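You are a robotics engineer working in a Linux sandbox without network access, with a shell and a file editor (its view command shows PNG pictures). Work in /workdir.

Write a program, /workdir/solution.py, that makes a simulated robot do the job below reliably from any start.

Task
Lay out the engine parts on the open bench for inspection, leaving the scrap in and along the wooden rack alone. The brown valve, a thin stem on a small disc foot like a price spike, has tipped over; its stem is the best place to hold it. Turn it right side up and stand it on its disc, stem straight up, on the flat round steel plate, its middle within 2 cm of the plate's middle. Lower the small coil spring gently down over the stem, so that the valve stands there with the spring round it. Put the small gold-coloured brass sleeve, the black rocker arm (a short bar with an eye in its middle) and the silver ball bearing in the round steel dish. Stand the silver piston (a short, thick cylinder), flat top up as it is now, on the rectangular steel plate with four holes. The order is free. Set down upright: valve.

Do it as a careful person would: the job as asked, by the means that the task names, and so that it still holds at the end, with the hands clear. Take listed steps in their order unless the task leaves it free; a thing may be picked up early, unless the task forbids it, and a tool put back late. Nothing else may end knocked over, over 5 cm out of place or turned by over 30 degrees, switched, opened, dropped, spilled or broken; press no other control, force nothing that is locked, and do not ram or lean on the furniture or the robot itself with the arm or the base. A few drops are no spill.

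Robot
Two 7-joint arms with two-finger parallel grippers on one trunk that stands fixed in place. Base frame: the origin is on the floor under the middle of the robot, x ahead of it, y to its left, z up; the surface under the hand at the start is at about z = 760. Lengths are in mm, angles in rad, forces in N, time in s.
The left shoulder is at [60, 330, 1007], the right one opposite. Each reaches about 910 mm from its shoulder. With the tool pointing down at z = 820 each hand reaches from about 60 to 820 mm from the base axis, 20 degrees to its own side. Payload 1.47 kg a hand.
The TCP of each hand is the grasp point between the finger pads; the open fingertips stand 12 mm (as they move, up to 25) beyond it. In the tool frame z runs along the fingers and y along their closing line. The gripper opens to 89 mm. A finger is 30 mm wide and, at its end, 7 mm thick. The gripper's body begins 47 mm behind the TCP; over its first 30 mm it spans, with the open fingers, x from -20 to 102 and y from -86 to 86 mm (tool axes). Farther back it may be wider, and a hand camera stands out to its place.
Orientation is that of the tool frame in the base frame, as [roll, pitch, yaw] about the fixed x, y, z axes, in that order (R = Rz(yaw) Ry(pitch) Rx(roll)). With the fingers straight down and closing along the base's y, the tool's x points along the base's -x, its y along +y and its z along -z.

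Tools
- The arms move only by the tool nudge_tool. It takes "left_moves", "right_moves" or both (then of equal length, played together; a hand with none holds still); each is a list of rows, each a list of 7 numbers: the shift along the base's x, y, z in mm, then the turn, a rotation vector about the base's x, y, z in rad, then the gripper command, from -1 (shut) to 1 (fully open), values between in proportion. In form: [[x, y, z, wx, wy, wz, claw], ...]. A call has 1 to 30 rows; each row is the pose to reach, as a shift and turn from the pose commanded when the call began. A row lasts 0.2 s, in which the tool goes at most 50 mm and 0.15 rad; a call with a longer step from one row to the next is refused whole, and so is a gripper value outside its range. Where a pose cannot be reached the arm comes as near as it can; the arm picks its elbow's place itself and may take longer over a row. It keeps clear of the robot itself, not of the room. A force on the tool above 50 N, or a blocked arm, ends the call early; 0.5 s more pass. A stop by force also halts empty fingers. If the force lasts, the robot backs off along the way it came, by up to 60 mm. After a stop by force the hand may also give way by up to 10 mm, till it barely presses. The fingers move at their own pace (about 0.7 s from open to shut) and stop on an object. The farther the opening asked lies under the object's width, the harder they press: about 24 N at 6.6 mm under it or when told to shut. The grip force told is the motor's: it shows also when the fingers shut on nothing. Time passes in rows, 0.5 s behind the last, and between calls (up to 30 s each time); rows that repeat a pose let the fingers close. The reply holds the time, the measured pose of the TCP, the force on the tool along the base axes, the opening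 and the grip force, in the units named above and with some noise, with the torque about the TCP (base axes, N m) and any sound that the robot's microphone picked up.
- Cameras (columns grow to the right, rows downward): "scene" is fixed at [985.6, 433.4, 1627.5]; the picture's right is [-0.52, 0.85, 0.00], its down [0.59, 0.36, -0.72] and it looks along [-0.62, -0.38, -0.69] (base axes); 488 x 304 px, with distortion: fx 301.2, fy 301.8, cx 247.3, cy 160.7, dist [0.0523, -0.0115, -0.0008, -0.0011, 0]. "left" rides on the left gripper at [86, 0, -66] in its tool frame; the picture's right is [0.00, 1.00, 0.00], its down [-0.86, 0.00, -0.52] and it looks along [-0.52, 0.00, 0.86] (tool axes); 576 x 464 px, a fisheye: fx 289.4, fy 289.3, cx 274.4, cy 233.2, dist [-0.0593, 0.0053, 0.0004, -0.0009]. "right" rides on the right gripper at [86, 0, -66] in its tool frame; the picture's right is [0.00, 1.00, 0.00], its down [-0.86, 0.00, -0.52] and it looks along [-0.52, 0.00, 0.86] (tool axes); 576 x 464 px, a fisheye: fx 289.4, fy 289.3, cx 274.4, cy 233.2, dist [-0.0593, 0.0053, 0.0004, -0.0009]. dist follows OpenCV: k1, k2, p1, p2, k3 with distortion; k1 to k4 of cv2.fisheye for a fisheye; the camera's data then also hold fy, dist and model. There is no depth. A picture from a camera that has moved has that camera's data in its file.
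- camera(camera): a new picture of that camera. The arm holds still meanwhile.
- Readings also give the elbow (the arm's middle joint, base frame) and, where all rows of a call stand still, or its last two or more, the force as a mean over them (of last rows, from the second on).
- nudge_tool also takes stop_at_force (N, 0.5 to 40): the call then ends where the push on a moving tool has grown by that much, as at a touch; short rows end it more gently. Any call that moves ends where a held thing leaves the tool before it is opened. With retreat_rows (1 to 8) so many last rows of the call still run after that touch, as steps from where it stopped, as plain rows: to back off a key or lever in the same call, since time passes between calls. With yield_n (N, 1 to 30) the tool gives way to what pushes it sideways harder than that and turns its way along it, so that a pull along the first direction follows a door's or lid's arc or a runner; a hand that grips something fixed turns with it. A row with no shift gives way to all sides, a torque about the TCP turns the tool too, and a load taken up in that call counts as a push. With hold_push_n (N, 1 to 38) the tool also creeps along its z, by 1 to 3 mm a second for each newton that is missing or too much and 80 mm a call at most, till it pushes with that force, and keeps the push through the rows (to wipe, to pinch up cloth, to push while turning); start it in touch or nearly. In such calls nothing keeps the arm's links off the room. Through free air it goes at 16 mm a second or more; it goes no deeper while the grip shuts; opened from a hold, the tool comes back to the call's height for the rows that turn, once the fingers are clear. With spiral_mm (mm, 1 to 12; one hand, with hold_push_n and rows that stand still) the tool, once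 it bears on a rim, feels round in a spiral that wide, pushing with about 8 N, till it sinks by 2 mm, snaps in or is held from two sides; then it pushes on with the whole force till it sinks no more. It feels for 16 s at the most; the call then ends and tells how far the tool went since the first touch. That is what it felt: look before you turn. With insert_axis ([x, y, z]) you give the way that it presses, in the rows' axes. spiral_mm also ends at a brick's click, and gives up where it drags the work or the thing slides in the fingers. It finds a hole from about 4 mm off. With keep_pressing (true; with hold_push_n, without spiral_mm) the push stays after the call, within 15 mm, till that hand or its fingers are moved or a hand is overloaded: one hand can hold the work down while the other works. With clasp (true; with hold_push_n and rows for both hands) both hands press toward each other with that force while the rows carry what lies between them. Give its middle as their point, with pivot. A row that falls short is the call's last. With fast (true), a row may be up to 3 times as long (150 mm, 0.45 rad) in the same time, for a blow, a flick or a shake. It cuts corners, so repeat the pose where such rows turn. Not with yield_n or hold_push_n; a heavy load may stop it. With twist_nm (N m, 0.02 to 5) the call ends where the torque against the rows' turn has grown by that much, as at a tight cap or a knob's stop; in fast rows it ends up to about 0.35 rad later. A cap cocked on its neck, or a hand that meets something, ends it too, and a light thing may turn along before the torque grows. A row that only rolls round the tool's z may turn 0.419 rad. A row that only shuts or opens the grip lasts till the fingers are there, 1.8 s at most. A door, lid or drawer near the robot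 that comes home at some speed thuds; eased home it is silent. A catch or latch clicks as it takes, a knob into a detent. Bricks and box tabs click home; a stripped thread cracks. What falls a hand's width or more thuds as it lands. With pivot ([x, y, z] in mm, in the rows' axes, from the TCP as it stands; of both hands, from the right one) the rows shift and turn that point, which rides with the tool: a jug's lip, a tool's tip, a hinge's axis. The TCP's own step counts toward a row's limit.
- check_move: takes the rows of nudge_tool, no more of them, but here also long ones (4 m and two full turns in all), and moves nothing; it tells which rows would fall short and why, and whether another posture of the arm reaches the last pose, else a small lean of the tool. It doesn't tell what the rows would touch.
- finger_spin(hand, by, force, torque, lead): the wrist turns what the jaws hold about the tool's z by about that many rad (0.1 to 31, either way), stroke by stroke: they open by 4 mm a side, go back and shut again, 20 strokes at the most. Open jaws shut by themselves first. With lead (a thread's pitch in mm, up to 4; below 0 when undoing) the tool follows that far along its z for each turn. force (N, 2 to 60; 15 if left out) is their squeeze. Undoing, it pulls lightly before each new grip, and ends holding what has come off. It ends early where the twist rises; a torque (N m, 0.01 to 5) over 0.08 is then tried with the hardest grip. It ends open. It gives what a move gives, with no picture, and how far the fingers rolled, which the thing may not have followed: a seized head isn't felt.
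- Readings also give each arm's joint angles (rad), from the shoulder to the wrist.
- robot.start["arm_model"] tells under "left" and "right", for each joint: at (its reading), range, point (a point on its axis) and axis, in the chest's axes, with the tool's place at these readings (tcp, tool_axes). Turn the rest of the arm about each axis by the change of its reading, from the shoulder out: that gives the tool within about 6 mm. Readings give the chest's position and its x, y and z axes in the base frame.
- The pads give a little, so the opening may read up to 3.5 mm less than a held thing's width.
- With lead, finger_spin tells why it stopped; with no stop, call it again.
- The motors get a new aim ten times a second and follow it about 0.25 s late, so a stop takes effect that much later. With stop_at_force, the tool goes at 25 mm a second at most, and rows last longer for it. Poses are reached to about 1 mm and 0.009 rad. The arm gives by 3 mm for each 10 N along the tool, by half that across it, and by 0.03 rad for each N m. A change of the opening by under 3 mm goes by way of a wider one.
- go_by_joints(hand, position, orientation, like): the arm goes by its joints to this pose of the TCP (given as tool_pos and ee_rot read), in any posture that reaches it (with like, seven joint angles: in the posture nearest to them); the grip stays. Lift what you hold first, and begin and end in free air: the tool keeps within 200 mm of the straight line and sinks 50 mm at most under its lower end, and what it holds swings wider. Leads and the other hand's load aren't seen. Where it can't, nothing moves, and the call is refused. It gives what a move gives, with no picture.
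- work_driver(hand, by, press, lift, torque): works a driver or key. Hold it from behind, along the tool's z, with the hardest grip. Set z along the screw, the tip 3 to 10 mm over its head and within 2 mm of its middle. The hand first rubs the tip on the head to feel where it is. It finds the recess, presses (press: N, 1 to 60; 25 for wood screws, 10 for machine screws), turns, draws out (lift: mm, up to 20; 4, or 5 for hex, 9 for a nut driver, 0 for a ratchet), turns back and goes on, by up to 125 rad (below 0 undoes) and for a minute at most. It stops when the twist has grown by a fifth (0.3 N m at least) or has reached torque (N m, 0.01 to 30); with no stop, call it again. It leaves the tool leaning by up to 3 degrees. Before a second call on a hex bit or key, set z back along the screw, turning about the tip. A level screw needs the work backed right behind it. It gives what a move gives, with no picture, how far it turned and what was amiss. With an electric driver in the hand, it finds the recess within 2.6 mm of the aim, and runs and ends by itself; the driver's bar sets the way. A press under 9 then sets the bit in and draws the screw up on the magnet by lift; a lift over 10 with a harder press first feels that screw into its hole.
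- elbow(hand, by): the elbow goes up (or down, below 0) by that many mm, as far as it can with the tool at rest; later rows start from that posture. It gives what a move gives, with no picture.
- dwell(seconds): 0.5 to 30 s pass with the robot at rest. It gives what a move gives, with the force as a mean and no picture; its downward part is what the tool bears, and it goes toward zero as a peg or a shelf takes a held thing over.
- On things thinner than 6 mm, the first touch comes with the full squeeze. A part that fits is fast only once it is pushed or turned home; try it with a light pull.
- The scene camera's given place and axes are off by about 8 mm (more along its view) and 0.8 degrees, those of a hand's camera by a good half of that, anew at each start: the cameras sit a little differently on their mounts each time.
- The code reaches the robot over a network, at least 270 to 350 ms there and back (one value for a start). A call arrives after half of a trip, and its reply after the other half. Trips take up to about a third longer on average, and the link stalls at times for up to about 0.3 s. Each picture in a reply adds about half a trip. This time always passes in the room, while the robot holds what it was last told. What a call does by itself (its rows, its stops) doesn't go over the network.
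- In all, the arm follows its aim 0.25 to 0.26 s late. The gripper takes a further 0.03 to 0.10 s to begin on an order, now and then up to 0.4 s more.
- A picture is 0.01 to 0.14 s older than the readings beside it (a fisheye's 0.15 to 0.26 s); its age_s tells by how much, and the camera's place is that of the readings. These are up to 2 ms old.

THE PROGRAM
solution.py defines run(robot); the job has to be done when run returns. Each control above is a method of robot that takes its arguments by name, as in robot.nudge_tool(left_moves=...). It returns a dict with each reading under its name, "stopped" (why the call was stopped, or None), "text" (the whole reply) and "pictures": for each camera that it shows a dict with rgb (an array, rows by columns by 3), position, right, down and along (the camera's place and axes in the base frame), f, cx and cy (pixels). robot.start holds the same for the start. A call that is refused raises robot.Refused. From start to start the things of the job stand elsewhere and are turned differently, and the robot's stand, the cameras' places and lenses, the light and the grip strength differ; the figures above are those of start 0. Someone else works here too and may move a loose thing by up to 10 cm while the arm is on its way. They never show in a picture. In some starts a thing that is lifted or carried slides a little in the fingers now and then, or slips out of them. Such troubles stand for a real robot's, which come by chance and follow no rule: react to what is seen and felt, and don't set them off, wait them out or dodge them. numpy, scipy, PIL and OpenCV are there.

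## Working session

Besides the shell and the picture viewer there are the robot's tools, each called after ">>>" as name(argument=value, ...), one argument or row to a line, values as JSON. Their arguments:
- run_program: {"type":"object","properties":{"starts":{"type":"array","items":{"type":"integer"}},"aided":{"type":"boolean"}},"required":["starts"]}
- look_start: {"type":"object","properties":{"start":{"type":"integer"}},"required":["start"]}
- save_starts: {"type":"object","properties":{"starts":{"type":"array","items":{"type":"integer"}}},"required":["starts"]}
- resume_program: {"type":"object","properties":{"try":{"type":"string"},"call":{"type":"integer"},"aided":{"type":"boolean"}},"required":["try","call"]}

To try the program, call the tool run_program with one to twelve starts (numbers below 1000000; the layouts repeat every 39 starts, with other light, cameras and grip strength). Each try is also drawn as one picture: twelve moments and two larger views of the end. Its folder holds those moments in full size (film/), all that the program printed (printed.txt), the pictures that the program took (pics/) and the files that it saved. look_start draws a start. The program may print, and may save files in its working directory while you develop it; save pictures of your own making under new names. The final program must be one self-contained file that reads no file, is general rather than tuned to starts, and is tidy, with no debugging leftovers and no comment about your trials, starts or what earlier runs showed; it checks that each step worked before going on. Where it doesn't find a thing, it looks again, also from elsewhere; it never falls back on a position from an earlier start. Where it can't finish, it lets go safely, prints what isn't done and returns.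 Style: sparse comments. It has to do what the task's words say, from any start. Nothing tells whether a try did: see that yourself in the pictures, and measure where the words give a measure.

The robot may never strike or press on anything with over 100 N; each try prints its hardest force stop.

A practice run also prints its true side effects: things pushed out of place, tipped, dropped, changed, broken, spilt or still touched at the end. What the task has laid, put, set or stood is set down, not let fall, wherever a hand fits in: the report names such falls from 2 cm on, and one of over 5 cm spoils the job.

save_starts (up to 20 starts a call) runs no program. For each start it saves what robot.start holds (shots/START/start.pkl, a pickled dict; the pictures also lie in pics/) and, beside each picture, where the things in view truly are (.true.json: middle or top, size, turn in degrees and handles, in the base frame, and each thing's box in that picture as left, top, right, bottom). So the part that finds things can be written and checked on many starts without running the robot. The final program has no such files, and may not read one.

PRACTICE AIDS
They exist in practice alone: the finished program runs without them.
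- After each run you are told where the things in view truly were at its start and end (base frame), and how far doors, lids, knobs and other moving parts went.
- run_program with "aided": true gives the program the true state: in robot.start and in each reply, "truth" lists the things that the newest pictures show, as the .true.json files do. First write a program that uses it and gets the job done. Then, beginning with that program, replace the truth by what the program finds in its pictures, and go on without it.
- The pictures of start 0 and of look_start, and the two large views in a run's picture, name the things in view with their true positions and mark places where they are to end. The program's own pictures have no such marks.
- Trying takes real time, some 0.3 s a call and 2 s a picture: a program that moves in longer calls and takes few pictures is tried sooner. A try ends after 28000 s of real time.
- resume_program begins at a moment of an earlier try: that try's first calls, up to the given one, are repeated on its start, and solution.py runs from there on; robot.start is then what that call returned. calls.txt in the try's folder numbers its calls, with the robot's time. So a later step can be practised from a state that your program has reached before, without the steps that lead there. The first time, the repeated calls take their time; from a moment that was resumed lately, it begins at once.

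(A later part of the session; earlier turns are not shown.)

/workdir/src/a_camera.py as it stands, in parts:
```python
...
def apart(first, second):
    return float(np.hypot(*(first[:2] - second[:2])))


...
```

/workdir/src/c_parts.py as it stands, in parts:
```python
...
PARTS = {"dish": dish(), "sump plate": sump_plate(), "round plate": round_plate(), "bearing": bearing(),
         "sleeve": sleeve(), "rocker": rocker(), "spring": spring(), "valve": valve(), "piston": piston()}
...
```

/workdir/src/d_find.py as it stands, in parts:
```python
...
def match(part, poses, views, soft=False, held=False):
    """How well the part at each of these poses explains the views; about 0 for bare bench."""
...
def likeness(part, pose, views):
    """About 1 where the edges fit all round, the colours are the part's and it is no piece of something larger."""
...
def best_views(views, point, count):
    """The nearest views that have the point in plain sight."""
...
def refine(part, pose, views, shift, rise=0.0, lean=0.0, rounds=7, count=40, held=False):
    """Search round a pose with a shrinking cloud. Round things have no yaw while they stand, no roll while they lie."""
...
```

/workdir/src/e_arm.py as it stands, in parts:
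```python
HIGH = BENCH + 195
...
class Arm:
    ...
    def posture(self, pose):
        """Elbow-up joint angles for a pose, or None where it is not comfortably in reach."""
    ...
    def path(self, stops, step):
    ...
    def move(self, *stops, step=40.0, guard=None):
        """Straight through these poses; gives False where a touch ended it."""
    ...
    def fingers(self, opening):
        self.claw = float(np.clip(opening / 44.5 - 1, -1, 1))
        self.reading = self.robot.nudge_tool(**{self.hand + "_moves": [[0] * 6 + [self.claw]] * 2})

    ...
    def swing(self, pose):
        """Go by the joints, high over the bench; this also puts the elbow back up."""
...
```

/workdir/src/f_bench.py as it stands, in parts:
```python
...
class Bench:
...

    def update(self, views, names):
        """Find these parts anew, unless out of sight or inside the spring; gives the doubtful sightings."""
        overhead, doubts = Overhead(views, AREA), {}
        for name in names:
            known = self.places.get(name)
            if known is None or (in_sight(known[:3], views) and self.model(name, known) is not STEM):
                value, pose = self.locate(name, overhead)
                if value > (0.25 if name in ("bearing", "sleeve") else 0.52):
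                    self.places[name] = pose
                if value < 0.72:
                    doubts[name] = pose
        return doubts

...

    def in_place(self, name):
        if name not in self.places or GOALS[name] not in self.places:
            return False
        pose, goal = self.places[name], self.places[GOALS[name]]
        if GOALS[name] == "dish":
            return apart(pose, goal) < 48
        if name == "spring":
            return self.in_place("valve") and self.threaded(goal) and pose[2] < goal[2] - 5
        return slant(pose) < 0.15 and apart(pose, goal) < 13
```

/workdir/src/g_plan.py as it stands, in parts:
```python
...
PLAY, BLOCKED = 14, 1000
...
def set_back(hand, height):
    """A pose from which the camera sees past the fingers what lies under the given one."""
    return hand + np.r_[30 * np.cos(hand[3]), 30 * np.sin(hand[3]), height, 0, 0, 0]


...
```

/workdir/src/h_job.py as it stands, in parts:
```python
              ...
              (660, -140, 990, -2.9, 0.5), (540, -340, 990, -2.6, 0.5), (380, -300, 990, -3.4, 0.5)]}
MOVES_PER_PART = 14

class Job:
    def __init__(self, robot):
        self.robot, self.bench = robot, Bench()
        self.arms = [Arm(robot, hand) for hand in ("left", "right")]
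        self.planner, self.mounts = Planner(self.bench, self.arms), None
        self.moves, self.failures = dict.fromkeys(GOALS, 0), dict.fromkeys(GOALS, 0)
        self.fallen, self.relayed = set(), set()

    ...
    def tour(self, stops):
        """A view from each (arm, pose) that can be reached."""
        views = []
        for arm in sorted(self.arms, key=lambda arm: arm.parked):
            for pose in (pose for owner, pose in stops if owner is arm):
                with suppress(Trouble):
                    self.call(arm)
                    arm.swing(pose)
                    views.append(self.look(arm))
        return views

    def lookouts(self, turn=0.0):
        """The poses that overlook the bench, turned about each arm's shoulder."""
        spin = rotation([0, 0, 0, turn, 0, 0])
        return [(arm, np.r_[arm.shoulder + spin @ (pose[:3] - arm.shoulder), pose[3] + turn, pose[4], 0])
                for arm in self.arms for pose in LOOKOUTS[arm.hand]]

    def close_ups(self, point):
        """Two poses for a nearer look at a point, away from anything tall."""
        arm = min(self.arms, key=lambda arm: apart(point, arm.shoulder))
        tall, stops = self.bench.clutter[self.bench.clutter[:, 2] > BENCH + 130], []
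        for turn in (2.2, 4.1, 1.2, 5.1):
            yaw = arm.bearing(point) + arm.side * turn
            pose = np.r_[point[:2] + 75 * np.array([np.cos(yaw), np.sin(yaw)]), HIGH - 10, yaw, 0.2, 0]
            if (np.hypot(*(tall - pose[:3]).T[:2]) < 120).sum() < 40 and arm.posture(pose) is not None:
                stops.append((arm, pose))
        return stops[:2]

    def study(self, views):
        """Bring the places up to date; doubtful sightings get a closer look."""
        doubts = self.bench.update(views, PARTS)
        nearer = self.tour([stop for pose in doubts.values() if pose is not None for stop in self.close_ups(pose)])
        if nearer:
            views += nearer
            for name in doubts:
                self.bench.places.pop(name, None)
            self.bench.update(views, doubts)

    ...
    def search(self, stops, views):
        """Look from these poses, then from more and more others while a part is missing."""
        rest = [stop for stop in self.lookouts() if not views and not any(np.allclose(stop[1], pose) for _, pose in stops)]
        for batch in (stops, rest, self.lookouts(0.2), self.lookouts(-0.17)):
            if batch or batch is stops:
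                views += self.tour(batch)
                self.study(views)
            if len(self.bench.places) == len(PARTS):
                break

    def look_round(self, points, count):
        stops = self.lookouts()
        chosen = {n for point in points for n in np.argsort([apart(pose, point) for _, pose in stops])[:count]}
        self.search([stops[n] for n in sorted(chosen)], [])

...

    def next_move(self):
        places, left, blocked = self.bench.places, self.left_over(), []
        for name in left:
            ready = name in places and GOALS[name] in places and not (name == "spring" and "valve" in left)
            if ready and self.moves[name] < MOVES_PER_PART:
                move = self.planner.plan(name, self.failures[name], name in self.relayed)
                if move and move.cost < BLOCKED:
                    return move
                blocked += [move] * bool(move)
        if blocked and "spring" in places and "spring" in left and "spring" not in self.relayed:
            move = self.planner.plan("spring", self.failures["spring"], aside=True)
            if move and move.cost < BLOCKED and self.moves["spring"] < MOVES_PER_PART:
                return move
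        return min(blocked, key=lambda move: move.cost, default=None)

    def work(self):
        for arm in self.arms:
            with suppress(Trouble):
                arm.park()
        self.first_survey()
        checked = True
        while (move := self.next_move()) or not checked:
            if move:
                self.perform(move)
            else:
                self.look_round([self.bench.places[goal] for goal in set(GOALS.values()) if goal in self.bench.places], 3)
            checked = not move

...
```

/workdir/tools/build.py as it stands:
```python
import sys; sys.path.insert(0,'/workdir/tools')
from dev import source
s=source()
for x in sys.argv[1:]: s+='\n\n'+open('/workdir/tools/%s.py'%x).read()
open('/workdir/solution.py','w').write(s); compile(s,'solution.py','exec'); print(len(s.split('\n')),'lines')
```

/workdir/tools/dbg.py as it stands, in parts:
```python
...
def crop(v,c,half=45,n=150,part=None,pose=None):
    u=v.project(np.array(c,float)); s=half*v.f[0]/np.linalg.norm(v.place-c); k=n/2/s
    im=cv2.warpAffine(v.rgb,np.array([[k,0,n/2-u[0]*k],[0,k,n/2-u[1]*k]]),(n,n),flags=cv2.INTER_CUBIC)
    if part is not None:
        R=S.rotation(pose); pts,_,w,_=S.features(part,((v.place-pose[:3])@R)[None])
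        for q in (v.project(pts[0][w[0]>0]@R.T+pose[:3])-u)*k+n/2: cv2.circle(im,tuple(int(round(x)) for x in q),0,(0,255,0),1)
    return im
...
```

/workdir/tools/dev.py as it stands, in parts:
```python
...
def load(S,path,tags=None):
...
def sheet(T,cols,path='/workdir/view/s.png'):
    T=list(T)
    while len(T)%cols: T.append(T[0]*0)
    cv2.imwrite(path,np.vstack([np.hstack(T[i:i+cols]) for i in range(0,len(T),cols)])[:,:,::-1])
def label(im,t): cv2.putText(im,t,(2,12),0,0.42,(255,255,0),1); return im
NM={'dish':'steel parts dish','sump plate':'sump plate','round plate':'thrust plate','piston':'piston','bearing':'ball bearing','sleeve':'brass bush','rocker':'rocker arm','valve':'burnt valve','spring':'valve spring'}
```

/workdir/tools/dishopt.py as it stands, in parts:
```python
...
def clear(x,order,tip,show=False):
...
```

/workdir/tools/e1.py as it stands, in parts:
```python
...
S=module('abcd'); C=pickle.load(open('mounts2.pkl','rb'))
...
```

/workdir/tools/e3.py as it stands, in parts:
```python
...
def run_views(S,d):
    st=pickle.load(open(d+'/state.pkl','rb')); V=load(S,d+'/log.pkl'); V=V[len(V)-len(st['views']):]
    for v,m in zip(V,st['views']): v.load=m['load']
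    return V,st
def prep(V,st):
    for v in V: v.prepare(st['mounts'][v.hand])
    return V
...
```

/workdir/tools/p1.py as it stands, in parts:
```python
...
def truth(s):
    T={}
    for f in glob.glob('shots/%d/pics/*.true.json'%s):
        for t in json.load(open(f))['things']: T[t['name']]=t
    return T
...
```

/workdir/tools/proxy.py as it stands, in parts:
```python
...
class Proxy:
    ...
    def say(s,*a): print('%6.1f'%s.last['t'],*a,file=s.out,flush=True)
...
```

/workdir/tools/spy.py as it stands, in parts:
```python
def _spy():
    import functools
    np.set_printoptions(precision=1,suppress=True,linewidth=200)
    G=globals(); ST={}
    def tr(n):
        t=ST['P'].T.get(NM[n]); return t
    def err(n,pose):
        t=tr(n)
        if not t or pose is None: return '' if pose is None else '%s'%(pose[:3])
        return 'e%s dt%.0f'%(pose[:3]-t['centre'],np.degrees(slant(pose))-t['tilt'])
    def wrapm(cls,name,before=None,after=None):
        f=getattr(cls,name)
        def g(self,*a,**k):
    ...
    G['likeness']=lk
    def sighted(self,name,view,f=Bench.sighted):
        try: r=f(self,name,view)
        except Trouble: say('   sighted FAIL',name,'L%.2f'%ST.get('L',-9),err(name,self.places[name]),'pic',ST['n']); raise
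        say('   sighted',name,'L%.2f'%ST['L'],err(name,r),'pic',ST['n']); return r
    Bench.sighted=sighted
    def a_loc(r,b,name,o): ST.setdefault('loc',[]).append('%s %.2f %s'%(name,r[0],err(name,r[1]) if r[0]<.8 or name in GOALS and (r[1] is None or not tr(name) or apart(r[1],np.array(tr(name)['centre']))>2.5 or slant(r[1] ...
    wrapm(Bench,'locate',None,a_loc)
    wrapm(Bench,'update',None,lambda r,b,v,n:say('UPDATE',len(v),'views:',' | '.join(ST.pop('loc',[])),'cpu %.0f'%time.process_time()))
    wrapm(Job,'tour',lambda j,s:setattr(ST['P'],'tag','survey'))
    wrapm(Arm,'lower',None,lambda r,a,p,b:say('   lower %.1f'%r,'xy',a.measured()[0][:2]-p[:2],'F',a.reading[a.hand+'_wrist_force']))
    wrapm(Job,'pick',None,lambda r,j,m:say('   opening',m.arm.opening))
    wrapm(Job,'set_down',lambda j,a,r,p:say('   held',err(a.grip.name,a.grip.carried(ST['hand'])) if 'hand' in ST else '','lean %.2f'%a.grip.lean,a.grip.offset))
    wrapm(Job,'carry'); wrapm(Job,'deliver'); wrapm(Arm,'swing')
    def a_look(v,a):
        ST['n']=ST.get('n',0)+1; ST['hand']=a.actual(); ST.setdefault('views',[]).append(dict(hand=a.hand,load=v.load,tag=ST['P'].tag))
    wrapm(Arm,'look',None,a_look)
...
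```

```bash
cd /workdir && cut -c1-330 runs/010_start16/notes.txt | tail -90
```

```text
 106.8    sighted sump plate L0.76 e[ 0.8 -0.   0. ] dt0 pic 16
 106.8 MOVE rocker left -> dish cost 12 [350. 529. 787.] 3.83 0.00 [559. 315. 791.] 2.62 0.00 cpu 53
 117.9    sighted rocker L1.07 e[ 1.7  1.  -2. ] dt0 pic 17
 126.5    lower 0.9 xy [0.1 0.3] F [0.2, -0.1, -0.4]
 126.5    sighted rocker L0.87 e[ 3.   1.5 -2. ] dt0 pic 18
 128.7    opening 22.1
 134.3    sighted dish L1.07 e[ 0.2 -0.1  0. ] dt0 pic 19
 136.6    held e[-25.   14.3  -1. ] dt-2 lean 0.00 [  0.2   0.1 -17.9]
 141.5    lower 0.9 xy [0.4 0.4] F [-0.7, 0.0, 0.2]
 145.6    sighted rocker L0.98 e[ 1.6 -1.3 -2. ] dt0 pic 20
 145.6    sighted dish L1.00 e[0.7 0.  0. ] dt0 pic 20
 145.6 MOVE bearing right -> None cost 44 [ 395. -286.  786.] -2.62 0.00 [496. 156. 786.] -2.62 0.00 cpu 56
 158.3    sighted bearing L0.98 e[ 0.4 -0.9  0. ] dt0 pic 21
 166.9    lower 0.6 xy [-0.5 -0.2] F [-0.1, -0.4, 0.4]
 166.9    sighted bearing L0.82 e[ 0.1 -1.   0. ] dt0 pic 22
 169.3    opening 41.7
 178.7    held e[-25.8 -15.   -0.2] dt0 lean -0.00 [ -0.4  -0.1 -20.8]
 183.2    lower -0.2 xy [1.  0.2] F [-0.5, 0.1, 1.0]
 187.3    sighted bearing L1.07 e[ 0.3 -0.6  0. ] dt0 pic 24
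 187.3 MOVE bearing left -> dish cost 13 [497. 155. 786.] 2.36 0.00 [571. 354. 790.] 1.57 0.00 cpu 58
 201.2    sighted bearing L0.99 e[ 0.5 -0.4  0. ] dt0 pic 25
 209.6    lower 0.1 xy [ 0.2 -0.1] F [0.4, 0.0, -0.4]
 209.6    sighted bearing L0.93 e[ 0.2 -0.2  0. ] dt0 pic 26
 212.3    opening 42.0
 218.2    sighted dish L1.08 e[ 0.2 -0.1  0. ] dt0 pic 27
 220.5    held e[-0.4 29.  -0.3] dt0 lean -0.00 [  0.2   0.1 -20.2]
 225.4    lower -0.3 xy [-0.  -0.2] F [-0.3, 0.3, -0.2]
 229.5    sighted bearing L0.97 e[ 1.  -0.8  0. ] dt0 pic 28
 229.5    sighted dish L1.00 e[0.3 0.4 0. ] dt0 pic 28
 229.5 MOVE sleeve left -> dish cost 30 [ 405. -119.  789.] 1.83 0.00 [594. 325. 793.] 2.26 0.00 cpu 65
 243.6    sighted sleeve L1.01 e[ 0.6 -0.4  0. ] dt0 pic 29
 252.3    lower -0.4 xy [-0.1  0.1] F [0.2, -0.1, 0.2]
 252.3    sighted sleeve L0.72 e[-0.   0.3  0. ] dt0 pic 30
 254.5    opening 21.6
 257.1   TROUBLE in carry the sleeve slipped out of the fingers
 276.8 UPDATE 4 views: sump plate 0.99  | round plate 1.14  | sleeve 0.82  | spring 1.22  | valve 0.98 e[ 0.2  1.4 -0.8] dt-1 | piston 1.19  cpu 76
 276.8 MOVE sleeve left -> dish cost 31 [ 410. -116.  789.] 1.83 0.00 [594. 325. 793.] 2.26 0.00 cpu 81
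 298.6    sighted sleeve L1.00 e[ 0.5 -0.3  0. ] dt0 pic 35
 307.2    lower 0.5 xy [0.2 0.4] F [0.1, -0.5, -0.2]
 307.2    sighted sleeve L0.65 e[0.1 0.  0. ] dt0 pic 36
 309.4    opening 21.5
 311.9   TROUBLE in carry the sleeve slipped out of the fingers
 331.6 UPDATE 4 views: sump plate 1.02  | round plate 1.11  | sleeve 0.89  | spring 1.16  | valve 1.05 e[-0.6  0.7 -0.2] dt-0 | piston 1.14  cpu 92
 331.6 MOVE sleeve left -> dish cost 30 [ 400. -120.  789.] 1.83 0.00 [594. 325. 793.] 2.26 0.00 cpu 96
 355.0    sighted sleeve L1.03 e[-0.2 -0.4  0. ] dt0 pic 41
 363.4    lower -0.3 xy [0.3 0.1] F [0.8, -0.3, 0.2]
 363.4    sighted sleeve L0.75 e[-0.6  0.4  0. ] dt0 pic 42
 365.6    opening 21.8
 370.4   ! nudge_tool stopped in row 8 (left hand): the held thing left the tool; the commanded pose is now the measured one []
 370.4   TROUBLE in carry the sleeve slipped out of the fingers
 389.9 UPDATE 4 views: sump plate 1.16  | round plate 1.14  | sleeve 0.90  | valve 1.02 e[-0.8  0.4  0.1] dt-1 | piston 1.24  cpu 107
 389.9 MOVE sleeve left -> dish cost 31 [406. -68. 789.] 1.83 0.00 [594. 325. 793.] 2.26 0.00 cpu 112
 412.9    sighted sleeve L1.04 e[ 0.6 -0.5  0. ] dt0 pic 47
 422.3    lower 1.0 xy [-0.5  0.2] F [0.5, 0.1, 0.2]
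 422.3    sighted sleeve L0.71 e[0.  0.5 0. ] dt0 pic 48
 424.5    opening 22.0
 432.6    sighted dish L1.01 e[ 1.3 -0.8  0. ] dt0 pic 49
 434.9    held e[-19.1  25.3   4.6] dt0 lean 0.00 [ -0.3  -0.4 -20.2]
 439.8    lower -0.2 xy [-0.2  0.1] F [0.0, 0.5, -0.4]
 443.8    sighted sleeve L0.63 e[ 0.4 -0.5  0. ] dt0 pic 50
 443.8    sighted dish L0.88 e[ 0.5 -0.   0. ] dt0 pic 50
 443.8 MOVE valve right -> round plate cost 13 [446.  40. 792.] -2.11 -0.36 [408.  -8. 813.] -0.79 1.43 cpu 115
 456.5    sighted valve L0.96 e[-0.1 -0.3  0.1] dt-1 pic 51
 465.6    lower -3.2 xy [0.4 0. ] F [-0.1, 0.3, 1.1]
 465.6    sighted valve L0.82 e[-0.7 -2.2  0.1] dt-1 pic 52
 467.8    opening 5.0
 474.7    sighted round plate L0.83 e[-0.1  0.3  0. ] dt0 pic 53
 477.0    held e[ 24.3 -22.4   3.4] dt0 lean -1.45 [ 10.7   0.1 -23.1]
 481.2    lower -0.9 xy [0.1 0.7] F [-0.1, 0.5, 1.1]
 485.3    sighted valve L0.83 e[0.9 0.3 0.3] dt1 pic 54
 485.3    sighted round plate L1.09 e[-0.4 -0.7  0. ] dt0 pic 54
 485.3 MOVE spring right -> valve cost 2 [ 539. -292.  798.] -1.83 0.00 [391.   9. 807.] -1.83 0.00 cpu 117
 495.2    sighted spring L1.01 e[ 0.6 -0.2  0. ] dt0 pic 55
 504.6    lower -0.8 xy [-0.3  0.1] F [0.5, 0.1, -0.2]
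 504.6    sighted spring L0.95 e[ 0.6 -1.   0. ] dt0 pic 56
 506.8    opening 21.3
 513.0    sighted valve L0.81 e[0.9 0.6 0.3] dt1 pic 57
 516.7    held e[ -5.8 -29.6 -16.4] dt2 lean -0.04 [  0.3   1.1 -20.5]
 523.9    lower -1.4 xy [ 0.1 -0.3] F [-0.4, -0.3, -0.1]
 528.0    sighted spring L0.45 e[ 0.3 -0.8  0.4] dt2 pic 58
 528.0    sighted valve L0.53 e[ 1.  -0.9  0.3] dt1 pic 58
 553.8 UPDATE 7 views: dish 1.01  | sump plate 1.10  | round plate 1.18  | bearing 0.93  | sleeve 1.05  | rocker 0.42 e[-0.3 -0.3 -2. ] dt0 | spring 0.92  | piston 1.20  cpu 139
 581.0 UPDATE 9 views: rocker 0.38 e[ 1.2 -0.3 -2. ] dt0 cpu 144
 609.4 UPDATE 14 views: dish 1.09  | sump plate 1.15  | round plate 1.17  | bearing 1.10  | sleeve 1.07  | rocker 0.35 e[ 1.2 -0.3 -2. ] dt0 | spring 0.91  | piston 1.09  cpu 167
 642.0 UPDATE 16 views: rocker 0.41 e[ 1.2 -0.1 -2. ] dt0 cpu 174
 689.8 UPDATE 28 views: dish 1.11  | sump plate 1.21  | round plate 1.17  | bearing 1.17  | sleeve 0.94  | rocker 0.41 e[ 1.2 -0.1 -2. ] dt0 | spring 0.96  | piston 1.09  cpu 199
 721.1 UPDATE 30 views: rocker 0.49 e[ 1.3 -0.3 -2. ] dt0 cpu 208
 769.6 UPDATE 42 views: dish 1.14  | sump plate 1.10  | round plate 1.19  | bearing 1.18  | sleeve 0.94  | rocker 0.49 e[ 1.3 -0.3 -2. ] dt0 | spring 1.02 e[-0.3  0.4 -2.3] dt3 | piston 1.12  cpu 244
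 809.6 UPDATE 44 views: rocker 0.50 e[ 1.4 -0.2 -2. ] dt0 cpu 255
 824.6 END cpu 255
```

```bash
cd /workdir && cut -c1-330 runs/010_start33/notes.txt | head -60
```

```text
  45.9 UPDATE 12 views: dish 1.04  | sump plate 1.07  | round plate 1.08  | bearing 0.28 e[0.6 0.5 0. ] dt0 | sleeve 0.87  | rocker 0.91  | spring 0.89  | valve 0.68 e[1.2 2.  0. ] dt0 | piston 0.86  cpu 53
  93.8 UPDATE 16 views: bearing 0.36 e[ 0.6 -0.   0. ] dt0 | valve 0.30 e[0.7 0.9 0. ] dt0 cpu 66
 151.7 UPDATE 28 views: dish 1.36  | sump plate 1.22  | round plate 1.23  | bearing 0.66 e[ 0.7 -0.1  0. ] dt0 | sleeve 1.33  | rocker 1.31  | spring 1.21  | valve 0.30 e[0.7 0.9 0. ] dt0 | piston 1.21  cpu 86
 189.2 UPDATE 32 views: bearing 0.35 e[0.9 0.  0. ] dt0 | valve 0.28 e[0.5 0.4 0. ] dt0 cpu 106
 253.4 UPDATE 44 views: dish 1.33  | sump plate 1.20  | round plate 1.20  | bearing 0.65 e[ 0.9 -0.   0. ] dt0 | sleeve 1.24  | rocker 1.34  | spring 1.24  | valve 0.28 e[0.5 0.4 0. ] dt0 | piston 1.28  cpu 136
 300.9 UPDATE 48 views: bearing 0.39 e[1.1 0.2 0. ] dt0 | valve 0.28 e[0.3 0.6 0. ] dt0 cpu 159
 300.9 MOVE piston left -> sump plate cost 15 [821. 245. 795.] 2.62 0.35 [590. 132. 803.] 2.36 0.35 cpu 159
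 333.4    sighted piston L1.02 e[0.7 0.4 0.5] dt0 pic 49
 342.2    lower 0.3 xy [-0.  -1.2] F [0.6, 0.2, 0.0]
 342.2    sighted piston L0.78 e[0.8 0.2 0.5] dt0 pic 50
 345.2    opening 52.3
 351.1    sighted sump plate L1.10 e[0.3 0.8 0. ] dt0 pic 51
 353.3    held e[-21.6  23.4  -2.3] dt0 lean -0.34 [  0.6  -1.  -13.9]
 358.5    lower -0.4 xy [0.5 0.6] F [0.2, -0.6, 0.4]
 362.7    sighted piston L0.88 e[ 0.2 -0.2  0.7] dt0 pic 52
 362.7    sighted sump plate L1.06 e[0.4 0.4 0. ] dt0 pic 52
 362.7 MOVE rocker left -> dish cost 7 [463. 503. 787.] 6.26 0.00 [562. 329. 791.] 6.02 0.00 cpu 161
 374.9    sighted rocker L0.96 e[ 1.   1.2 -2. ] dt0 pic 53
 383.7    lower 0.2 xy [0.5 0.7] F [0.6, -0.3, -0.1]
 383.7    sighted rocker L1.00 e[-0.7  1.3 -2. ] dt0 pic 54
 386.0    opening 22.3
 391.2    sighted dish L1.07 e[1.9 0.8 0. ] dt0 pic 55
 393.6    held e[29.4 -8.6 -3.3] dt0 lean 0.00 [ -0.5  -0.7 -18.5]
 398.6    lower 0.1 xy [ 0.2 -0.7] F [0.3, 0.5, -0.5]
 402.9    sighted rocker L0.91 e[ 0.6  1.7 -2. ] dt0 pic 56
 402.9    sighted dish L1.03 e[1.4 0.8 0. ] dt0 pic 56
 402.9 MOVE bearing left -> dish cost 2 [464. -31. 786.] 2.09 0.00 [567. 291. 790.] 2.01 0.00 cpu 162
 415.4    sighted bearing L0.38 e[0.6 0.7 0. ] dt0 pic 57
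 422.0    lower 9.2 xy [-0.4 -0.1] F [-1.0, 0.6, 0.5]
 422.0   TROUBLE in pick the fingers met something on their way down to the bearing
 442.5 UPDATE 4 views: sump plate 0.99  | round plate 1.38  | bearing 0.61 e[0.6 0.7 0. ] dt0 | sleeve 1.24  | spring 1.19  | valve 0.64 e[1.1 2.  0. ] dt0 | piston 0.94  cpu 179
 474.4 UPDATE 8 views: bearing 0.36 e[0.7 0.3 0. ] dt0 | valve 0.35 e[0.6 1.1 0. ] dt0 cpu 189
 515.9 UPDATE 16 views: dish 1.29  | sump plate 0.96  | round plate 1.21  | bearing 0.66 e[0.7 0.3 0. ] dt0 | sleeve 1.26  | rocker 1.26  | spring 1.21  | valve 0.35 e[0.6 1.1 0. ] dt0 | piston 1.00  cpu 223
 565.7 UPDATE 20 views: bearing 0.33 e[ 0.5 -0.3  0. ] dt0 | valve 0.33 e[0.2 0.8 0. ] dt0 cpu 241
 625.9 UPDATE 32 views: dish 1.29  | sump plate 0.95  | round plate 1.21  | bearing 0.63 e[ 0.5 -0.2  0. ] dt0 | sleeve 1.26  | rocker 1.32  | spring 1.22  | valve 0.33 e[0.2 0.8 0. ] dt0 | piston 1.00  cpu 289
 676.9 UPDATE 36 views: bearing 0.37 e[ 0.7 -0.3  0. ] dt0 | valve 0.31 e[0.  0.5 0. ] dt0 cpu 311
 741.7 UPDATE 48 views: dish 1.28  | sump plate 0.97  | round plate 1.20  | bearing 0.66 e[ 0.7 -0.2  0. ] dt0 | sleeve 1.24  | rocker 1.36  | spring 1.24  | valve 0.31 e[0.  0.5 0. ] dt0 | piston 1.00  cpu 361
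 791.2 UPDATE 52 views: bearing 0.37 e[ 0.6 -0.7  0. ] dt0 | valve 0.32 e[-0.1  0.5  0. ] dt0 cpu 383
 791.2 MOVE bearing left -> dish cost 4 [464. -32. 786.] 2.09 0.00 [566. 291. 790.] 2.01 0.00 cpu 383
 820.8    sighted bearing L0.36 e[0.5 0.4 0. ] dt0 pic 110
 827.5    lower 9.4 xy [ 0.5 -0.3] F [0.2, -0.2, 1.7]
 827.5   TROUBLE in pick the fingers met something on their way down to the bearing
 847.9 UPDATE 4 views: sump plate 0.99  | round plate 1.37  | bearing 0.59 e[0.7 0.6 0. ] dt0 | sleeve 1.22  | spring 1.22  | valve 0.67 e[1.3 2.  0. ] dt0 | piston 1.02  cpu 401
 880.0 UPDATE 8 views: bearing 0.36 e[ 0.8 -0.2  0. ] dt0 | valve 0.36 e[0.6 0.8 0. ] dt0 cpu 411
 922.3 UPDATE 16 views: dish 1.28  | sump plate 0.94  | round plate 1.24  | bearing 0.66 e[ 0.8 -0.2  0. ] dt0 | sleeve 1.27  | rocker 1.24  | spring 1.20  | valve 0.36 e[0.6 0.8 0. ] dt0 | piston 1.01  cpu 444
 973.4 UPDATE 20 views: bearing 0.36 e[ 0.4 -0.8  0. ] dt0 | valve 0.33 e[0.1 0.4 0. ] dt0 cpu 463
1037.7 UPDATE 32 views: dish 1.28  | sump plate 0.92  | round plate 1.18  | bearing 0.67 e[ 0.4 -0.8  0. ] dt0 | sleeve 1.28  | rocker 1.30  | spring 1.19  | valve 0.33 e[0.1 0.4 0. ] dt0 | piston 1.00  cpu 502
1087.0 UPDATE 36 views: bearing 0.39 e[ 0.4 -0.7  0. ] dt0 | valve 0.34 e[0.2 0.6 0. ] dt0 cpu 526
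1156.6 UPDATE 48 views: dish 1.27  | sump plate 0.94  | round plate 1.20  | bearing 0.69 e[ 0.4 -0.7  0. ] dt0 | sleeve 1.23  | rocker 1.34  | spring 1.20  | valve 0.34 e[0.2 0.6 0. ] dt0 | piston 0.96  cpu 592
1206.0 UPDATE 52 views: bearing 0.38 e[ 0.4 -0.8  0. ] dt0 | valve 0.33 e[0.3 0.6 0. ] dt0 cpu 624
1206.0 MOVE bearing left -> dish cost 9 [463. -32. 786.] 2.36 0.00 [564. 291. 790.] 1.92 0.00 cpu 625
1246.0    sighted bearing L0.46 e[0.5 0.3 0. ] dt0 pic 163
1252.6    lower 9.4 xy [-0.5  2.2] F [-0.9, 0.4, 1.0]
1252.6   TROUBLE in pick the fingers met something on their way down to the bearing
1273.7 UPDATE 4 views: sump plate 0.99  | round plate 1.38  | bearing 0.61 e[0.6 0.8 0. ] dt0 | sleeve 1.22  | spring 1.17  | valve 0.63 e[1.2 2.1 0. ] dt0 | piston 0.99  cpu 643
1306.9 UPDATE 8 views: bearing 0.38 e[ 0.6 -0.1  0. ] dt0 | valve 0.35 e[0.4 0.9 0. ] dt0 cpu 656
1353.3 UPDATE 16 views: dish 1.29  | sump plate 0.93  | round plate 1.23  | bearing 0.69 e[ 0.6 -0.   0. ] dt0 | sleeve 1.25  | rocker 1.23  | spring 1.19  | valve 0.35 e[0.4 0.9 0. ] dt0 | piston 1.00  cpu 703
1405.3 UPDATE 20 views: bearing 0.34 e[ 0.7 -0.5  0. ] dt0 | valve 0.34 e[0.2 0.2 0. ] dt0 cpu 725
1471.2 UPDATE 32 views: dish 1.29  | sump plate 0.92  | round plate 1.19  | bearing 0.64 e[ 0.7 -0.4  0. ] dt0 | sleeve 1.23  | rocker 1.32  | spring 1.19  | valve 0.34 e[0.2 0.2 0. ] dt0 | piston 1.00  cpu 776
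1522.1 UPDATE 36 views: bearing 0.36 e[ 0.5 -0.9  0. ] dt0 | valve 0.34 e[0.2 0.3 0. ] dt0 cpu 801
```

```bash
cd /workdir && for d in runs/010_*; do echo $d; ls -l --time-style=full-iso $d | awk '{print $6,$7,$9}' | sed 's/\.[0-9]* / /' | head -12; ls -l --time-style=full-iso $d/pics | sed -n '2p;$p' | awk '{print $6,$7,$9}'; tail -1 $d/notes.txt; done; du -sh runs; df -h . | tail -1
```

```text
runs/010_start14
  
1970-01-01 00:00:00 calls.txt
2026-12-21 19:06:20 film
1970-01-01 00:00:00 film.png
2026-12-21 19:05:38 log.pkl
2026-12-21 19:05:38 notes.txt
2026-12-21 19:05:23 pics
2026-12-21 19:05:38 printed.txt
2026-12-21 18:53:13 solution.py
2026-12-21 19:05:38 state.pkl
1970-01-01 00:00:00.000000000 000_left.json
1970-01-01 00:00:00.000000000 210_left.png
 386.1 END cpu 87
runs/010_start15
  
1970-01-01 00:00:00 calls.txt
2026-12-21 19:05:47 film
1970-01-01 00:00:00 film.png
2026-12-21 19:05:07 log.pkl
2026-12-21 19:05:07 notes.txt
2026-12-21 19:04:37 pics
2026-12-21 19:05:07 printed.txt
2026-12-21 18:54:08 solution.py
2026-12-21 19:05:07 state.pkl
1970-01-01 00:00:00.000000000 000_left.json
1970-01-01 00:00:00.000000000 188_right.png
 365.4 END cpu 78
runs/010_start16
  
1970-01-01 00:00:00 calls.txt
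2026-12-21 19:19:51 film
1970-01-01 00:00:00 film.png
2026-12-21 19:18:48 log.pkl
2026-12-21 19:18:48 notes.txt
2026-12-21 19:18:25 pics
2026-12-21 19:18:48 printed.txt
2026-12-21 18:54:07 solution.py
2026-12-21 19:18:48 state.pkl
1970-01-01 00:00:00.000000000 000_left.json
1970-01-01 00:00:00.000000000 373_left.png
 824.6 END cpu 255
runs/010_start18
  
1970-01-01 00:00:00 calls.txt
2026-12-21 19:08:00 film
1970-01-01 00:00:00 film.png
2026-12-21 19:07:16 log.pkl
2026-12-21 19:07:16 notes.txt
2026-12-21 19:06:35 pics
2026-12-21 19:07:16 printed.txt
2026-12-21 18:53:14 solution.py
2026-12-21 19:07:16 state.pkl
1970-01-01 00:00:00.000000000 000_left.json
1970-01-01 00:00:00.000000000 233_right.png
 445.6 END cpu 114
runs/010_start20
  
1970-01-01 00:00:00 calls.txt
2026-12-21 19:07:09 film
1970-01-01 00:00:00 film.png
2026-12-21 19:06:27 log.pkl
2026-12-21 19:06:27 notes.txt
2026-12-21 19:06:15 pics
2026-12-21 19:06:27 printed.txt
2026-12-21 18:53:14 solution.py
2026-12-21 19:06:27 state.pkl
1970-01-01 00:00:00.000000000 000_left.json
1970-01-01 00:00:00.000000000 218_left.png
 413.9 END cpu 98
runs/010_start33
  
1970-01-01 00:00:00 calls.txt
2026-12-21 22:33:09 film
1970-01-01 00:00:00 film.png
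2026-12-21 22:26:49 log.pkl
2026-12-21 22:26:49 notes.txt
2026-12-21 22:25:45 pics
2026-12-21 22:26:49 printed.txt
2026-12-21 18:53:13 solution.py
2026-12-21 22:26:49 state.pkl
1970-01-01 00:00:00.000000000 000_left.json
1970-01-01 00:00:00.000000000 999_left.png
7458.8 END cpu 4070
2.0G	runs
/dev/vda        252G  3.5G   78G   5% /
```

```bash
cd /workdir && cat tools/e3.py tools/dbg.py tools/dev.py; ls runs/010_start33/pics | head -20; ls runs/010_start33/pics | wc -l
```

```text
import sys; sys.path.insert(0,'/workdir/tools')
from dev import *
np.set_printoptions(precision=1,suppress=True,linewidth=200)
def run_views(S,d):
    st=pickle.load(open(d+'/state.pkl','rb')); V=load(S,d+'/log.pkl'); V=V[len(V)-len(st['views']):]
    for v,m in zip(V,st['views']): v.load=m['load']
    return V,st
def prep(V,st):
    for v in V: v.prepare(st['mounts'][v.hand])
    return V
def report(S,B,V):
    T=V[-1].truth; out=''
    for n in S.PARTS:
        t=T[NM[n]]; p=B.places.get(n)
        if p is None: out+=' | %s LOST'%n; continue
        vs=S.best_views(V,p[:3],5)
        out+=' | %s %.2f %s %.0f'%(n,S.likeness(B.model(n,p),p,vs),p[:3]-t['centre'],np.degrees(S.slant(p))-t['tilt'])
    return out
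if __name__=='__main__':
    S=module('abcdef'); V,st=run_views(S,sys.argv[1]); idx=eval('np.r_[%s]'%sys.argv[2]); V=prep([V[i] for i in idx],st)
    B=S.Bench(); print(B.update(V,S.PARTS).keys()); print(report(S,B,V))
import sys; sys.path.insert(0,'/workdir/tools')
from dev import *
np.set_printoptions(precision=2,suppress=True,linewidth=200)
src=source('abcdf').replace("    return float(min(edges, 1.1)","    LAST[:]=[np.r_[fits.sum()/weights.sum(),weakest,look]]\n    return float(min(edges, 1.1)")+"\nLAST=[]"
import types; S=types.ModuleType('s'); exec(src,S.__dict__)
def crop(v,c,half=45,n=150,part=None,pose=None):
    u=v.project(np.array(c,float)); s=half*v.f[0]/np.linalg.norm(v.place-c); k=n/2/s
    im=cv2.warpAffine(v.rgb,np.array([[k,0,n/2-u[0]*k],[0,k,n/2-u[1]*k]]),(n,n),flags=cv2.INTER_CUBIC)
    if part is not None:
        R=S.rotation(pose); pts,_,w,_=S.features(part,((v.place-pose[:3])@R)[None])
        for q in (v.project(pts[0][w[0]>0]@R.T+pose[:3])-u)*k+n/2: cv2.circle(im,tuple(int(round(x)) for x in q),0,(0,255,0),1)
    return im
if __name__=='__main__':
    C=pickle.load(open('mounts2.pkl','rb')); T=[]
    for a in sys.argv[1:]:
        s,n=a.split(':'); f=[k for k in C if 'start%s/'%s in k][0]; V=load(S,f,lambda t:t=='survey')
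        for v in V: v.prepare(C[f][v.hand])
        t=V[-1].truth[NM[n]]; c=np.array(t['centre'],float); vs=S.best_views(V,c,5); p=S.PARTS[n]; best=None
        for rest in p.rests:
            ps=np.array([np.r_[c,y,np.radians(t['tilt']) if abs(np.radians(t['tilt'])-rest.tilt)<.5 else rest.tilt,0] for y in np.arange(0,6.28,.13)])
            q=S.refine(p,ps[S.match(p,ps,vs,True).argmax()],vs,2,2); L=S.likeness(p,q,vs); print(a,q,'L %.2f'%L,S.LAST[0],rest.look)
            if abs(np.radians(t['tilt'])-rest.tilt)<.5: best=q
        T+=[label(crop(v,c),a) for v in (vs+vs+vs)[:5]]+[crop(vs[0],c,part=p,pose=best)]
    sheet(T,6)
import sys, pickle, glob, time, os
import numpy as np, cv2
def source(parts=None):
    fs=sorted(glob.glob('/workdir/src/[a-z]_*.py'))
    if parts: fs=[f for f in fs if os.path.basename(f)[0] in parts]
    return '\n\n'.join(open(f).read() for f in fs)
def module(parts=None):
    import types
    m=types.ModuleType('sol'); src=source(parts); open('/tmp/sol_%d.py'%os.getpid(),'w').write(src)
    exec(compile(src,'/tmp/sol_%d.py'%os.getpid(),'exec'),m.__dict__); return m
def load(S,path,tags=None):
    L=pickle.load(open(path,'rb')); V=[]; last=None; T={}
    pics=[f for f in sorted(glob.glob(os.path.dirname(path)+'/pics/*.png'),key=lambda f:int(os.path.basename(f).split('_')[0])) if not os.path.basename(f).startswith('000')]; k=-1
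    for tag,r in L:
        if 'left_opening' in r: last=r
        for t in r.get('truth',[]): T[t['name']]=t
        for h,p in r.get('pictures',{}).items():
            if tag!='start': k+=1
            if h!='scene' and tag!='start' and (tags is None or tags(tag)):
                if 'rgb' not in p: assert h in pics[k].split('/')[-1]; p=dict(p,rgb=cv2.imread(pics[k])[:,:,::-1].copy())
                v=S.View(h,p,np.array(last[h+'_tool_pos'],float),S.Rotation.from_euler('xyz',last[h+'_ee_rot']).as_matrix(),last[h+'_opening'])
                v.tag=tag; v.truth=dict(T); v.seen={t['name'] for t in r.get('truth',[])}; v.rgb=np.asarray(p['rgb']); V.append(v)
    return V
def sheet(T,cols,path='/workdir/view/s.png'):
    T=list(T)
    while len(T)%cols: T.append(T[0]*0)
    cv2.imwrite(path,np.vstack([np.hstack(T[i:i+cols]) for i in range(0,len(T),cols)])[:,:,::-1])
def label(im,t): cv2.putText(im,t,(2,12),0,0.42,(255,255,0),1); return im
NM={'dish':'steel parts dish','sump plate':'sump plate','round plate':'thrust plate','piston':'piston','bearing':'ball bearing','sleeve':'brass bush','rocker':'rocker arm','valve':'burnt valve','spring':'valve spring'}
000_left.json
000_left.png
000_right.json
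000_right.png
000_scene.json
000_scene.png
005_left.json
005_left.png
008_left.json
008_left.png
010_left.json
010_left.png
013_left.json
013_left.png
015_left.json
015_left.png
018_left.json
018_left.png
022_right.json
022_right.png
1930
```

```bash
cd /workdir && export OMP_NUM_THREADS=1 OPENBLAS_NUM_THREADS=1 && python3 - <<'E'
import re
s=open('tools/dev.py').read()
s=s.replace("def load(S,path,tags=None):","def load(S,path,tags=None,limit=None):")
s=s.replace("    for tag,r in L:\n        if 'left_opening'","    for tag,r in L:\n        if limit and len(V)>=limit: break\n        if 'left_opening'")
open('tools/dev.py','w').write(s)
s=open('tools/e3.py').read()
s=s.replace("def run_views(S,d):","def run_views(S,d,limit=None):").replace("V=load(S,d+'/log.pkl'); V=V[len(V)-len(st['views']):]","V=load(S,d+'/log.pkl',limit=limit); V=V if limit else V[len(V)-len(st['views']):]")
open('tools/e3.py','w').write(s)
E
cat > tools/c1.py <<'E'
# crops: c1.py DIR part a:b [a:b]
import sys; sys.path.insert(0,'/workdir/tools')
from e3 import *
from dbg import S,crop
d,n=sys.argv[1:3]; T=[]
rs=[eval('np.r_[%s]'%a) for a in sys.argv[3:]]
V,st=run_views(S,d,max(r.max() for r in rs)+1)
for idx in rs:
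    W=prep([V[i] for i in idx],st); t=W[-1].truth[NM[n]]; c=np.array(t['centre'],float); vs=S.best_views(W,c,5); p=S.PARTS[n]
    rest=min(p.rests,key=lambda r:abs(r.tilt-np.radians(t['tilt'])))
    ps=np.array([np.r_[c,y,np.radians(t['tilt']),0] for y in np.arange(0,6.28,.13)]); q=ps[S.match(p,ps,vs,True).argmax()]
    if n=='rocker': q[2]-=2
    q=S.refine(p,q,vs,2,1); print(q,'L %.2f'%S.likeness(p,q,vs),S.LAST[0],rest.look,[V.index(v) for v in vs])
    T+=[label(crop(v,c,55,200),str(V.index(v))) for v in (vs*5)[:5]]+[crop(vs[0],c,55,200,part=p,pose=q)]
sheet(T,6)
E
python3 tools/c1.py runs/010_start33 valve 0:12 0:16 && cp view/s.png view/a.png; python3 tools/c1.py runs/010_start16 rocker 58:65 58:67 58:74
```

```text
[458.29 -17.99 806.85   4.16   0.     0.  ] L 0.69 [0.42 0.29 0.38 0.03 0.53 0.42 0.38 0.1 ] (0.47, 0.55, 0.36, 0.38, 0.1) [8, 7, 0, 5, 11]
[457.8  -19.23 806.89   5.33   0.     0.  ] L 0.30 [0.38 0.18 0.4  0.01 0.43 0.43 0.43 0.13] (0.47, 0.55, 0.36, 0.38, 0.1) [15, 14, 12, 13, 8]
[555.51 312.56 772.47   2.38   0.     0.  ] L 0.12 [0.29 0.16 0.36 0.22 0.42 0.61 0.23 0.04] (0.43, 0.52, 0.58, 0.32, 0.05) [61, 64]
[557.21 312.78 772.85   2.39   0.     0.  ] L 0.38 [0.35 0.27 0.34 0.19 0.37 0.57 0.28 0.04] (0.43, 0.52, 0.58, 0.32, 0.05) [66, 65, 61, 64]
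[557.26 312.88 773.09   5.54   0.     0.  ] L 0.44 [0.38 0.29 0.33 0.18 0.36 0.54 0.29 0.04] (0.43, 0.52, 0.58, 0.32, 0.05) [66, 73, 65, 72, 61]
```

View /workdir/view/a.png

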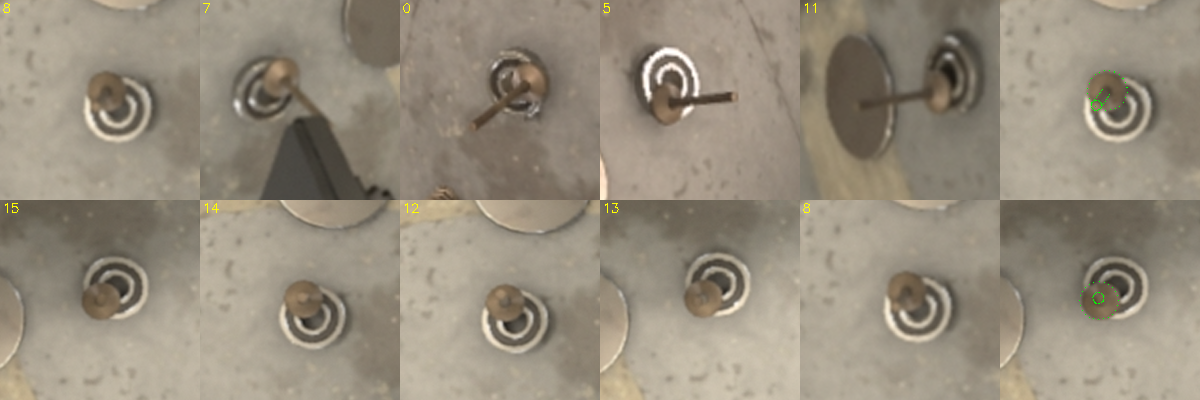

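View /workdir/view/s.png

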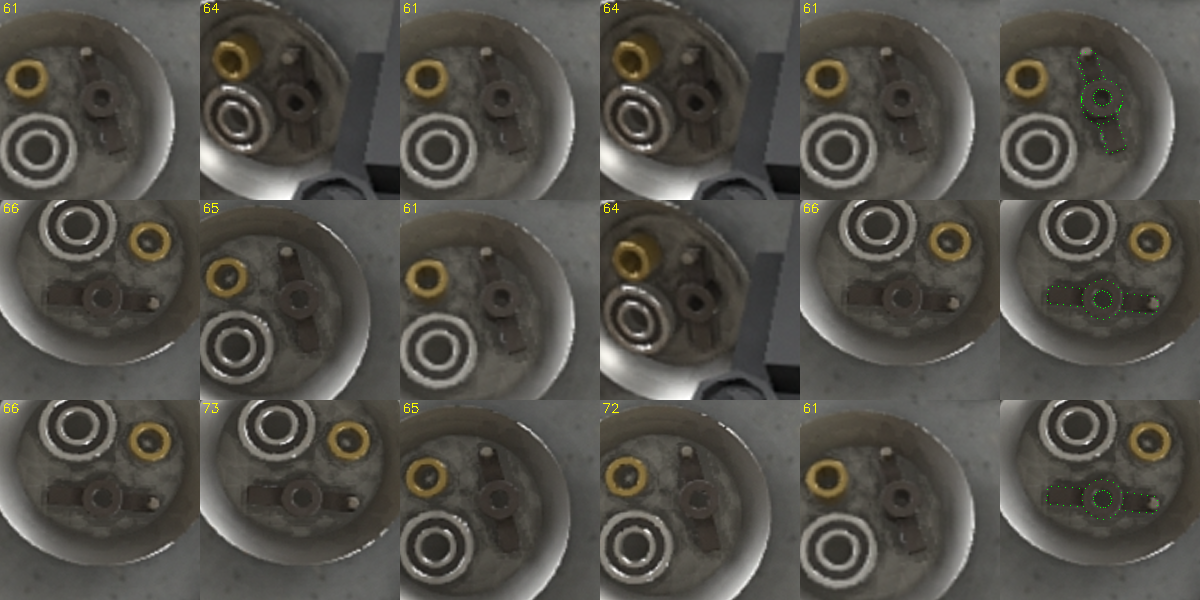

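```bash
cd /workdir && python3 - <<'E'
def sub(f,a,b):
    s=open(f).read(); assert s.count(a)==1,(f,a,s.count(a)); open(f,'w').write(s.replace(a,b))
f='src/f_bench.py'
sub(f,'''    def update(self, views, names):''','''    def update(self, views, names, least):''')
sub(f,'''                if value > (0.25 if name in ("bearing", "sleeve") else 0.52):
                    self.places[name] = pose
                if value < 0.72:
                    doubts[name] = pose
''','''                if pose is None:
                    continue
                dim = name == "rocker" and self.in_dish(pose)
                if value > (0.25 if dim or name in ("bearing", "sleeve") else least):
                    self.places[name] = pose
                if value < (0.4 if dim else 0.72):
                    doubts[name] = pose
''')
sub(f,'''    def in_place(self, name):''','''    def in_dish(self, pose):
        return "dish" in self.places and apart(pose, self.places["dish"]) < 48

    def in_place(self, name):''')
sub(f,'''            return apart(pose, goal) < 48
        if name''','''            return self.in_dish(pose)
        if name''')
f='src/h_job.py'
sub(f,'MOVES_PER_PART = 14','MOVES_PER_PART, FAILURES_PER_PART, TIME_LIMIT = 16, 7, 3600')
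sub(f,'self.fallen, self.relayed = set(), set()','self.fallen, self.relayed, self.lost = set(), set(), set()')
sub(f,'''                    arm.swing(pose)
                    views.append''','''                    arm.swing(pose)
                    if arm.claw < 1:
                        arm.fingers(89)
                    views.append''')
sub(f,'''"""Two poses for a nearer look at a point, away from anything tall."""''','''"""Two poses for a nearer, slanting look at a point, away from anything tall."""''')
sub(f,'''            pose = np.r_[point[:2] + 75 * np.array([np.cos(yaw), np.sin(yaw)]), HIGH - 10, yaw, 0.2, 0]
            if (np.hypot(*(tall - pose[:3]).T[:2]) < 120).sum() < 40 and arm.posture(pose) is not None:
                stops.append((arm, pose))
''','''            for back, tilt in ((30, 0), (45, 0.35)):
                pose = np.r_[point[:2] - back * np.array([np.cos(yaw), np.sin(yaw)]), HIGH - 10, yaw, tilt, 0]
                if (np.hypot(*(tall - set_back(pose, 0)[:3]).T[:2]) < 160).sum() < 40 and arm.posture(pose) is not None:
                    stops.append((arm, pose))
                    break
''')
sub(f,'''    def study(self, views):''','''    def study(self, views, least):''')
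sub(f,'''        doubts = self.bench.update(views, PARTS)
        nearer = self.tour([stop for pose in doubts.values() if pose is not None for stop in self.close_ups(pose)])''','''        doubts = self.bench.update(views, PARTS, least)
        nearer = self.tour([stop for pose in doubts.values() for stop in self.close_ups(pose)])''')
sub(f,'self.bench.update(views, doubts)','self.bench.update(views, doubts, least)')
sub(f,'''        for batch in (stops, rest, self.lookouts(0.2), self.lookouts(-0.17)):
            if batch or batch is stops:
                views += self.tour(batch)
                self.study(views)
            if len(self.bench.places) == len(PARTS):
                break
''','''        for batch, least in ((stops, 0.52), (rest, 0.52), (self.lookouts(0.2), 0.42), (self.lookouts(-0.17), 0.32)):
            if batch or batch is stops:
                views += self.tour(batch)
                self.study(views, least)
            missing = set(PARTS) - set(self.bench.places)
            if missing <= self.lost:
                break
        self.lost = missing
''')
sub(f,'''            if ready and self.moves[name] < MOVES_PER_PART:''','''            if ready and self.worth_trying(name):''')
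sub(f,'''            if move and move.cost < BLOCKED and self.moves["spring"] < MOVES_PER_PART:''','''            if move and move.cost < BLOCKED and self.worth_trying("spring"):''')
sub(f,'''    def next_move(self):''','''    def worth_trying(self, name):
        return (self.moves[name] < MOVES_PER_PART and self.failures[name] < FAILURES_PER_PART
                and max(arm.reading["t"] for arm in self.arms) < TIME_LIMIT)

    def next_move(self):''')
sub(f,'''            else:
                self.look_round([self.bench''','''            else:
                self.lost.clear()
                self.look_round([self.bench''')
sub('tools/spy.py',"lambda r,b,v,n:say('UPDATE'","lambda r,b,v,n,l:say('UPDATE'")
sub('tools/spy.py',"    G=globals(); ST={}\n","    G=globals(); ST={}; G['TIME_LIMIT']=1500\n")
sub('tools/e3.py',"B.update(V,S.PARTS)","B.update(V,S.PARTS,.52)")
E
cat tools/mess.py; python3 tools/build.py proxy spy
```

```text
GRIP={'valve':(5,40,70),'spring':(23,12,36),'sleeve':(22,4,20),'piston':(52,14,45),'rocker':(22,2,18)}
def mess(P,arms,names,seed):
    rng=np.random.default_rng(seed)
    def park(a):
        if a.pose[2]<950: a.move(a.shifted([0,0,960-a.pose[2]]))
        a.swing(np.array([260,470*a.side,1080,2.6*a.side,0,0]))
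    for a in arms: park(a)
    for n in names:
        w,tip,H=GRIP[n]; P.camera(camera='scene'); t=P.T[NM[n]]; c=np.array(t['centre'])
        others=[(np.array(u['centre'][:2]),max(u['size'][:2])/2,u['foot_top_z'][1]) for m,u in P.T.items() if 'size' in u and m!=NM[n]]+[(np.array([590,-60.]),75,770)]
        a=min(arms,key=lambda a:np.linalg.norm(c[:2]-a.shoulder[:2]))
        if t['tilt']>10: continue
        ys=[np.radians(t['yaw'])+np.pi/2*(n=='rocker')*0] if n=='rocker' else np.arange(0,np.pi,0.2)
        y=max(ys,key=lambda y:min(np.linalg.norm(c[:2]+sg*np.array([-np.sin(y),np.cos(y)])*(w/2+15)-o)-r for o,r,_ in others for sg in(1,-1)))
        mid=a.bearing(c)+a.side*2.6; y=mid+wrap(y-mid,np.pi); z=t['foot_top_z'][0]+tip+tip_depth(w)
        g=np.array([c[0],c[1],z,y,0,0])
        if a.posture(g) is None: continue
        best=None
        for k in range(400):
            p=a.unwound(np.array([rng.uniform(330,620),rng.uniform(-330,330),760+48,rng.uniform(0,6.28),1.25,0]))
            back=np.array([np.cos(p[3]),np.sin(p[3])])
            cl=min([np.linalg.norm(p[:2]-back*40-o)-r-35 for o,r,_ in others]+[np.linalg.norm(p[:2]+back*d-o)-r-70 for o,r,top in others for d in(0,60,120,200) if top>775])
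            if cl>0 and a.posture(p) is not None and abs(p[3]-y)<2.5 and (best is None or cl>best[0]): best=(min(cl,25),p)
        if best is None: continue
        p=best[1]
        try:
            a.swing(g+[0,0,960-z,0,0,0]); a.move(g+[0,0,70,0,0,0],opening=w+18); P.camera(camera=a.hand); a.move(g,guard=8); P.camera(camera=a.hand)
            if np.linalg.norm(c-P.T[NM[n]]['centre'])>4: park(a); continue
            a.move(g,opening=0); a.move(g+[0,0,160,0,0,0]); a.swing(p+[0,0,170,0,0,0]); a.move(p+[0,0,20,0,0,0])
            a.move(p+[0,0,-25,0,0,0],guard=3,step=4); a.move(a.pose,opening=w+25); a.move(a.shifted([0,0,60]),step=15)
        except Trouble as e: P.say('mess',n,e)
        a.move(a.pose,opening=89); park(a); P.camera(camera='scene'); P.say('mess',n,P.T[NM[n]])
1405 lines
```

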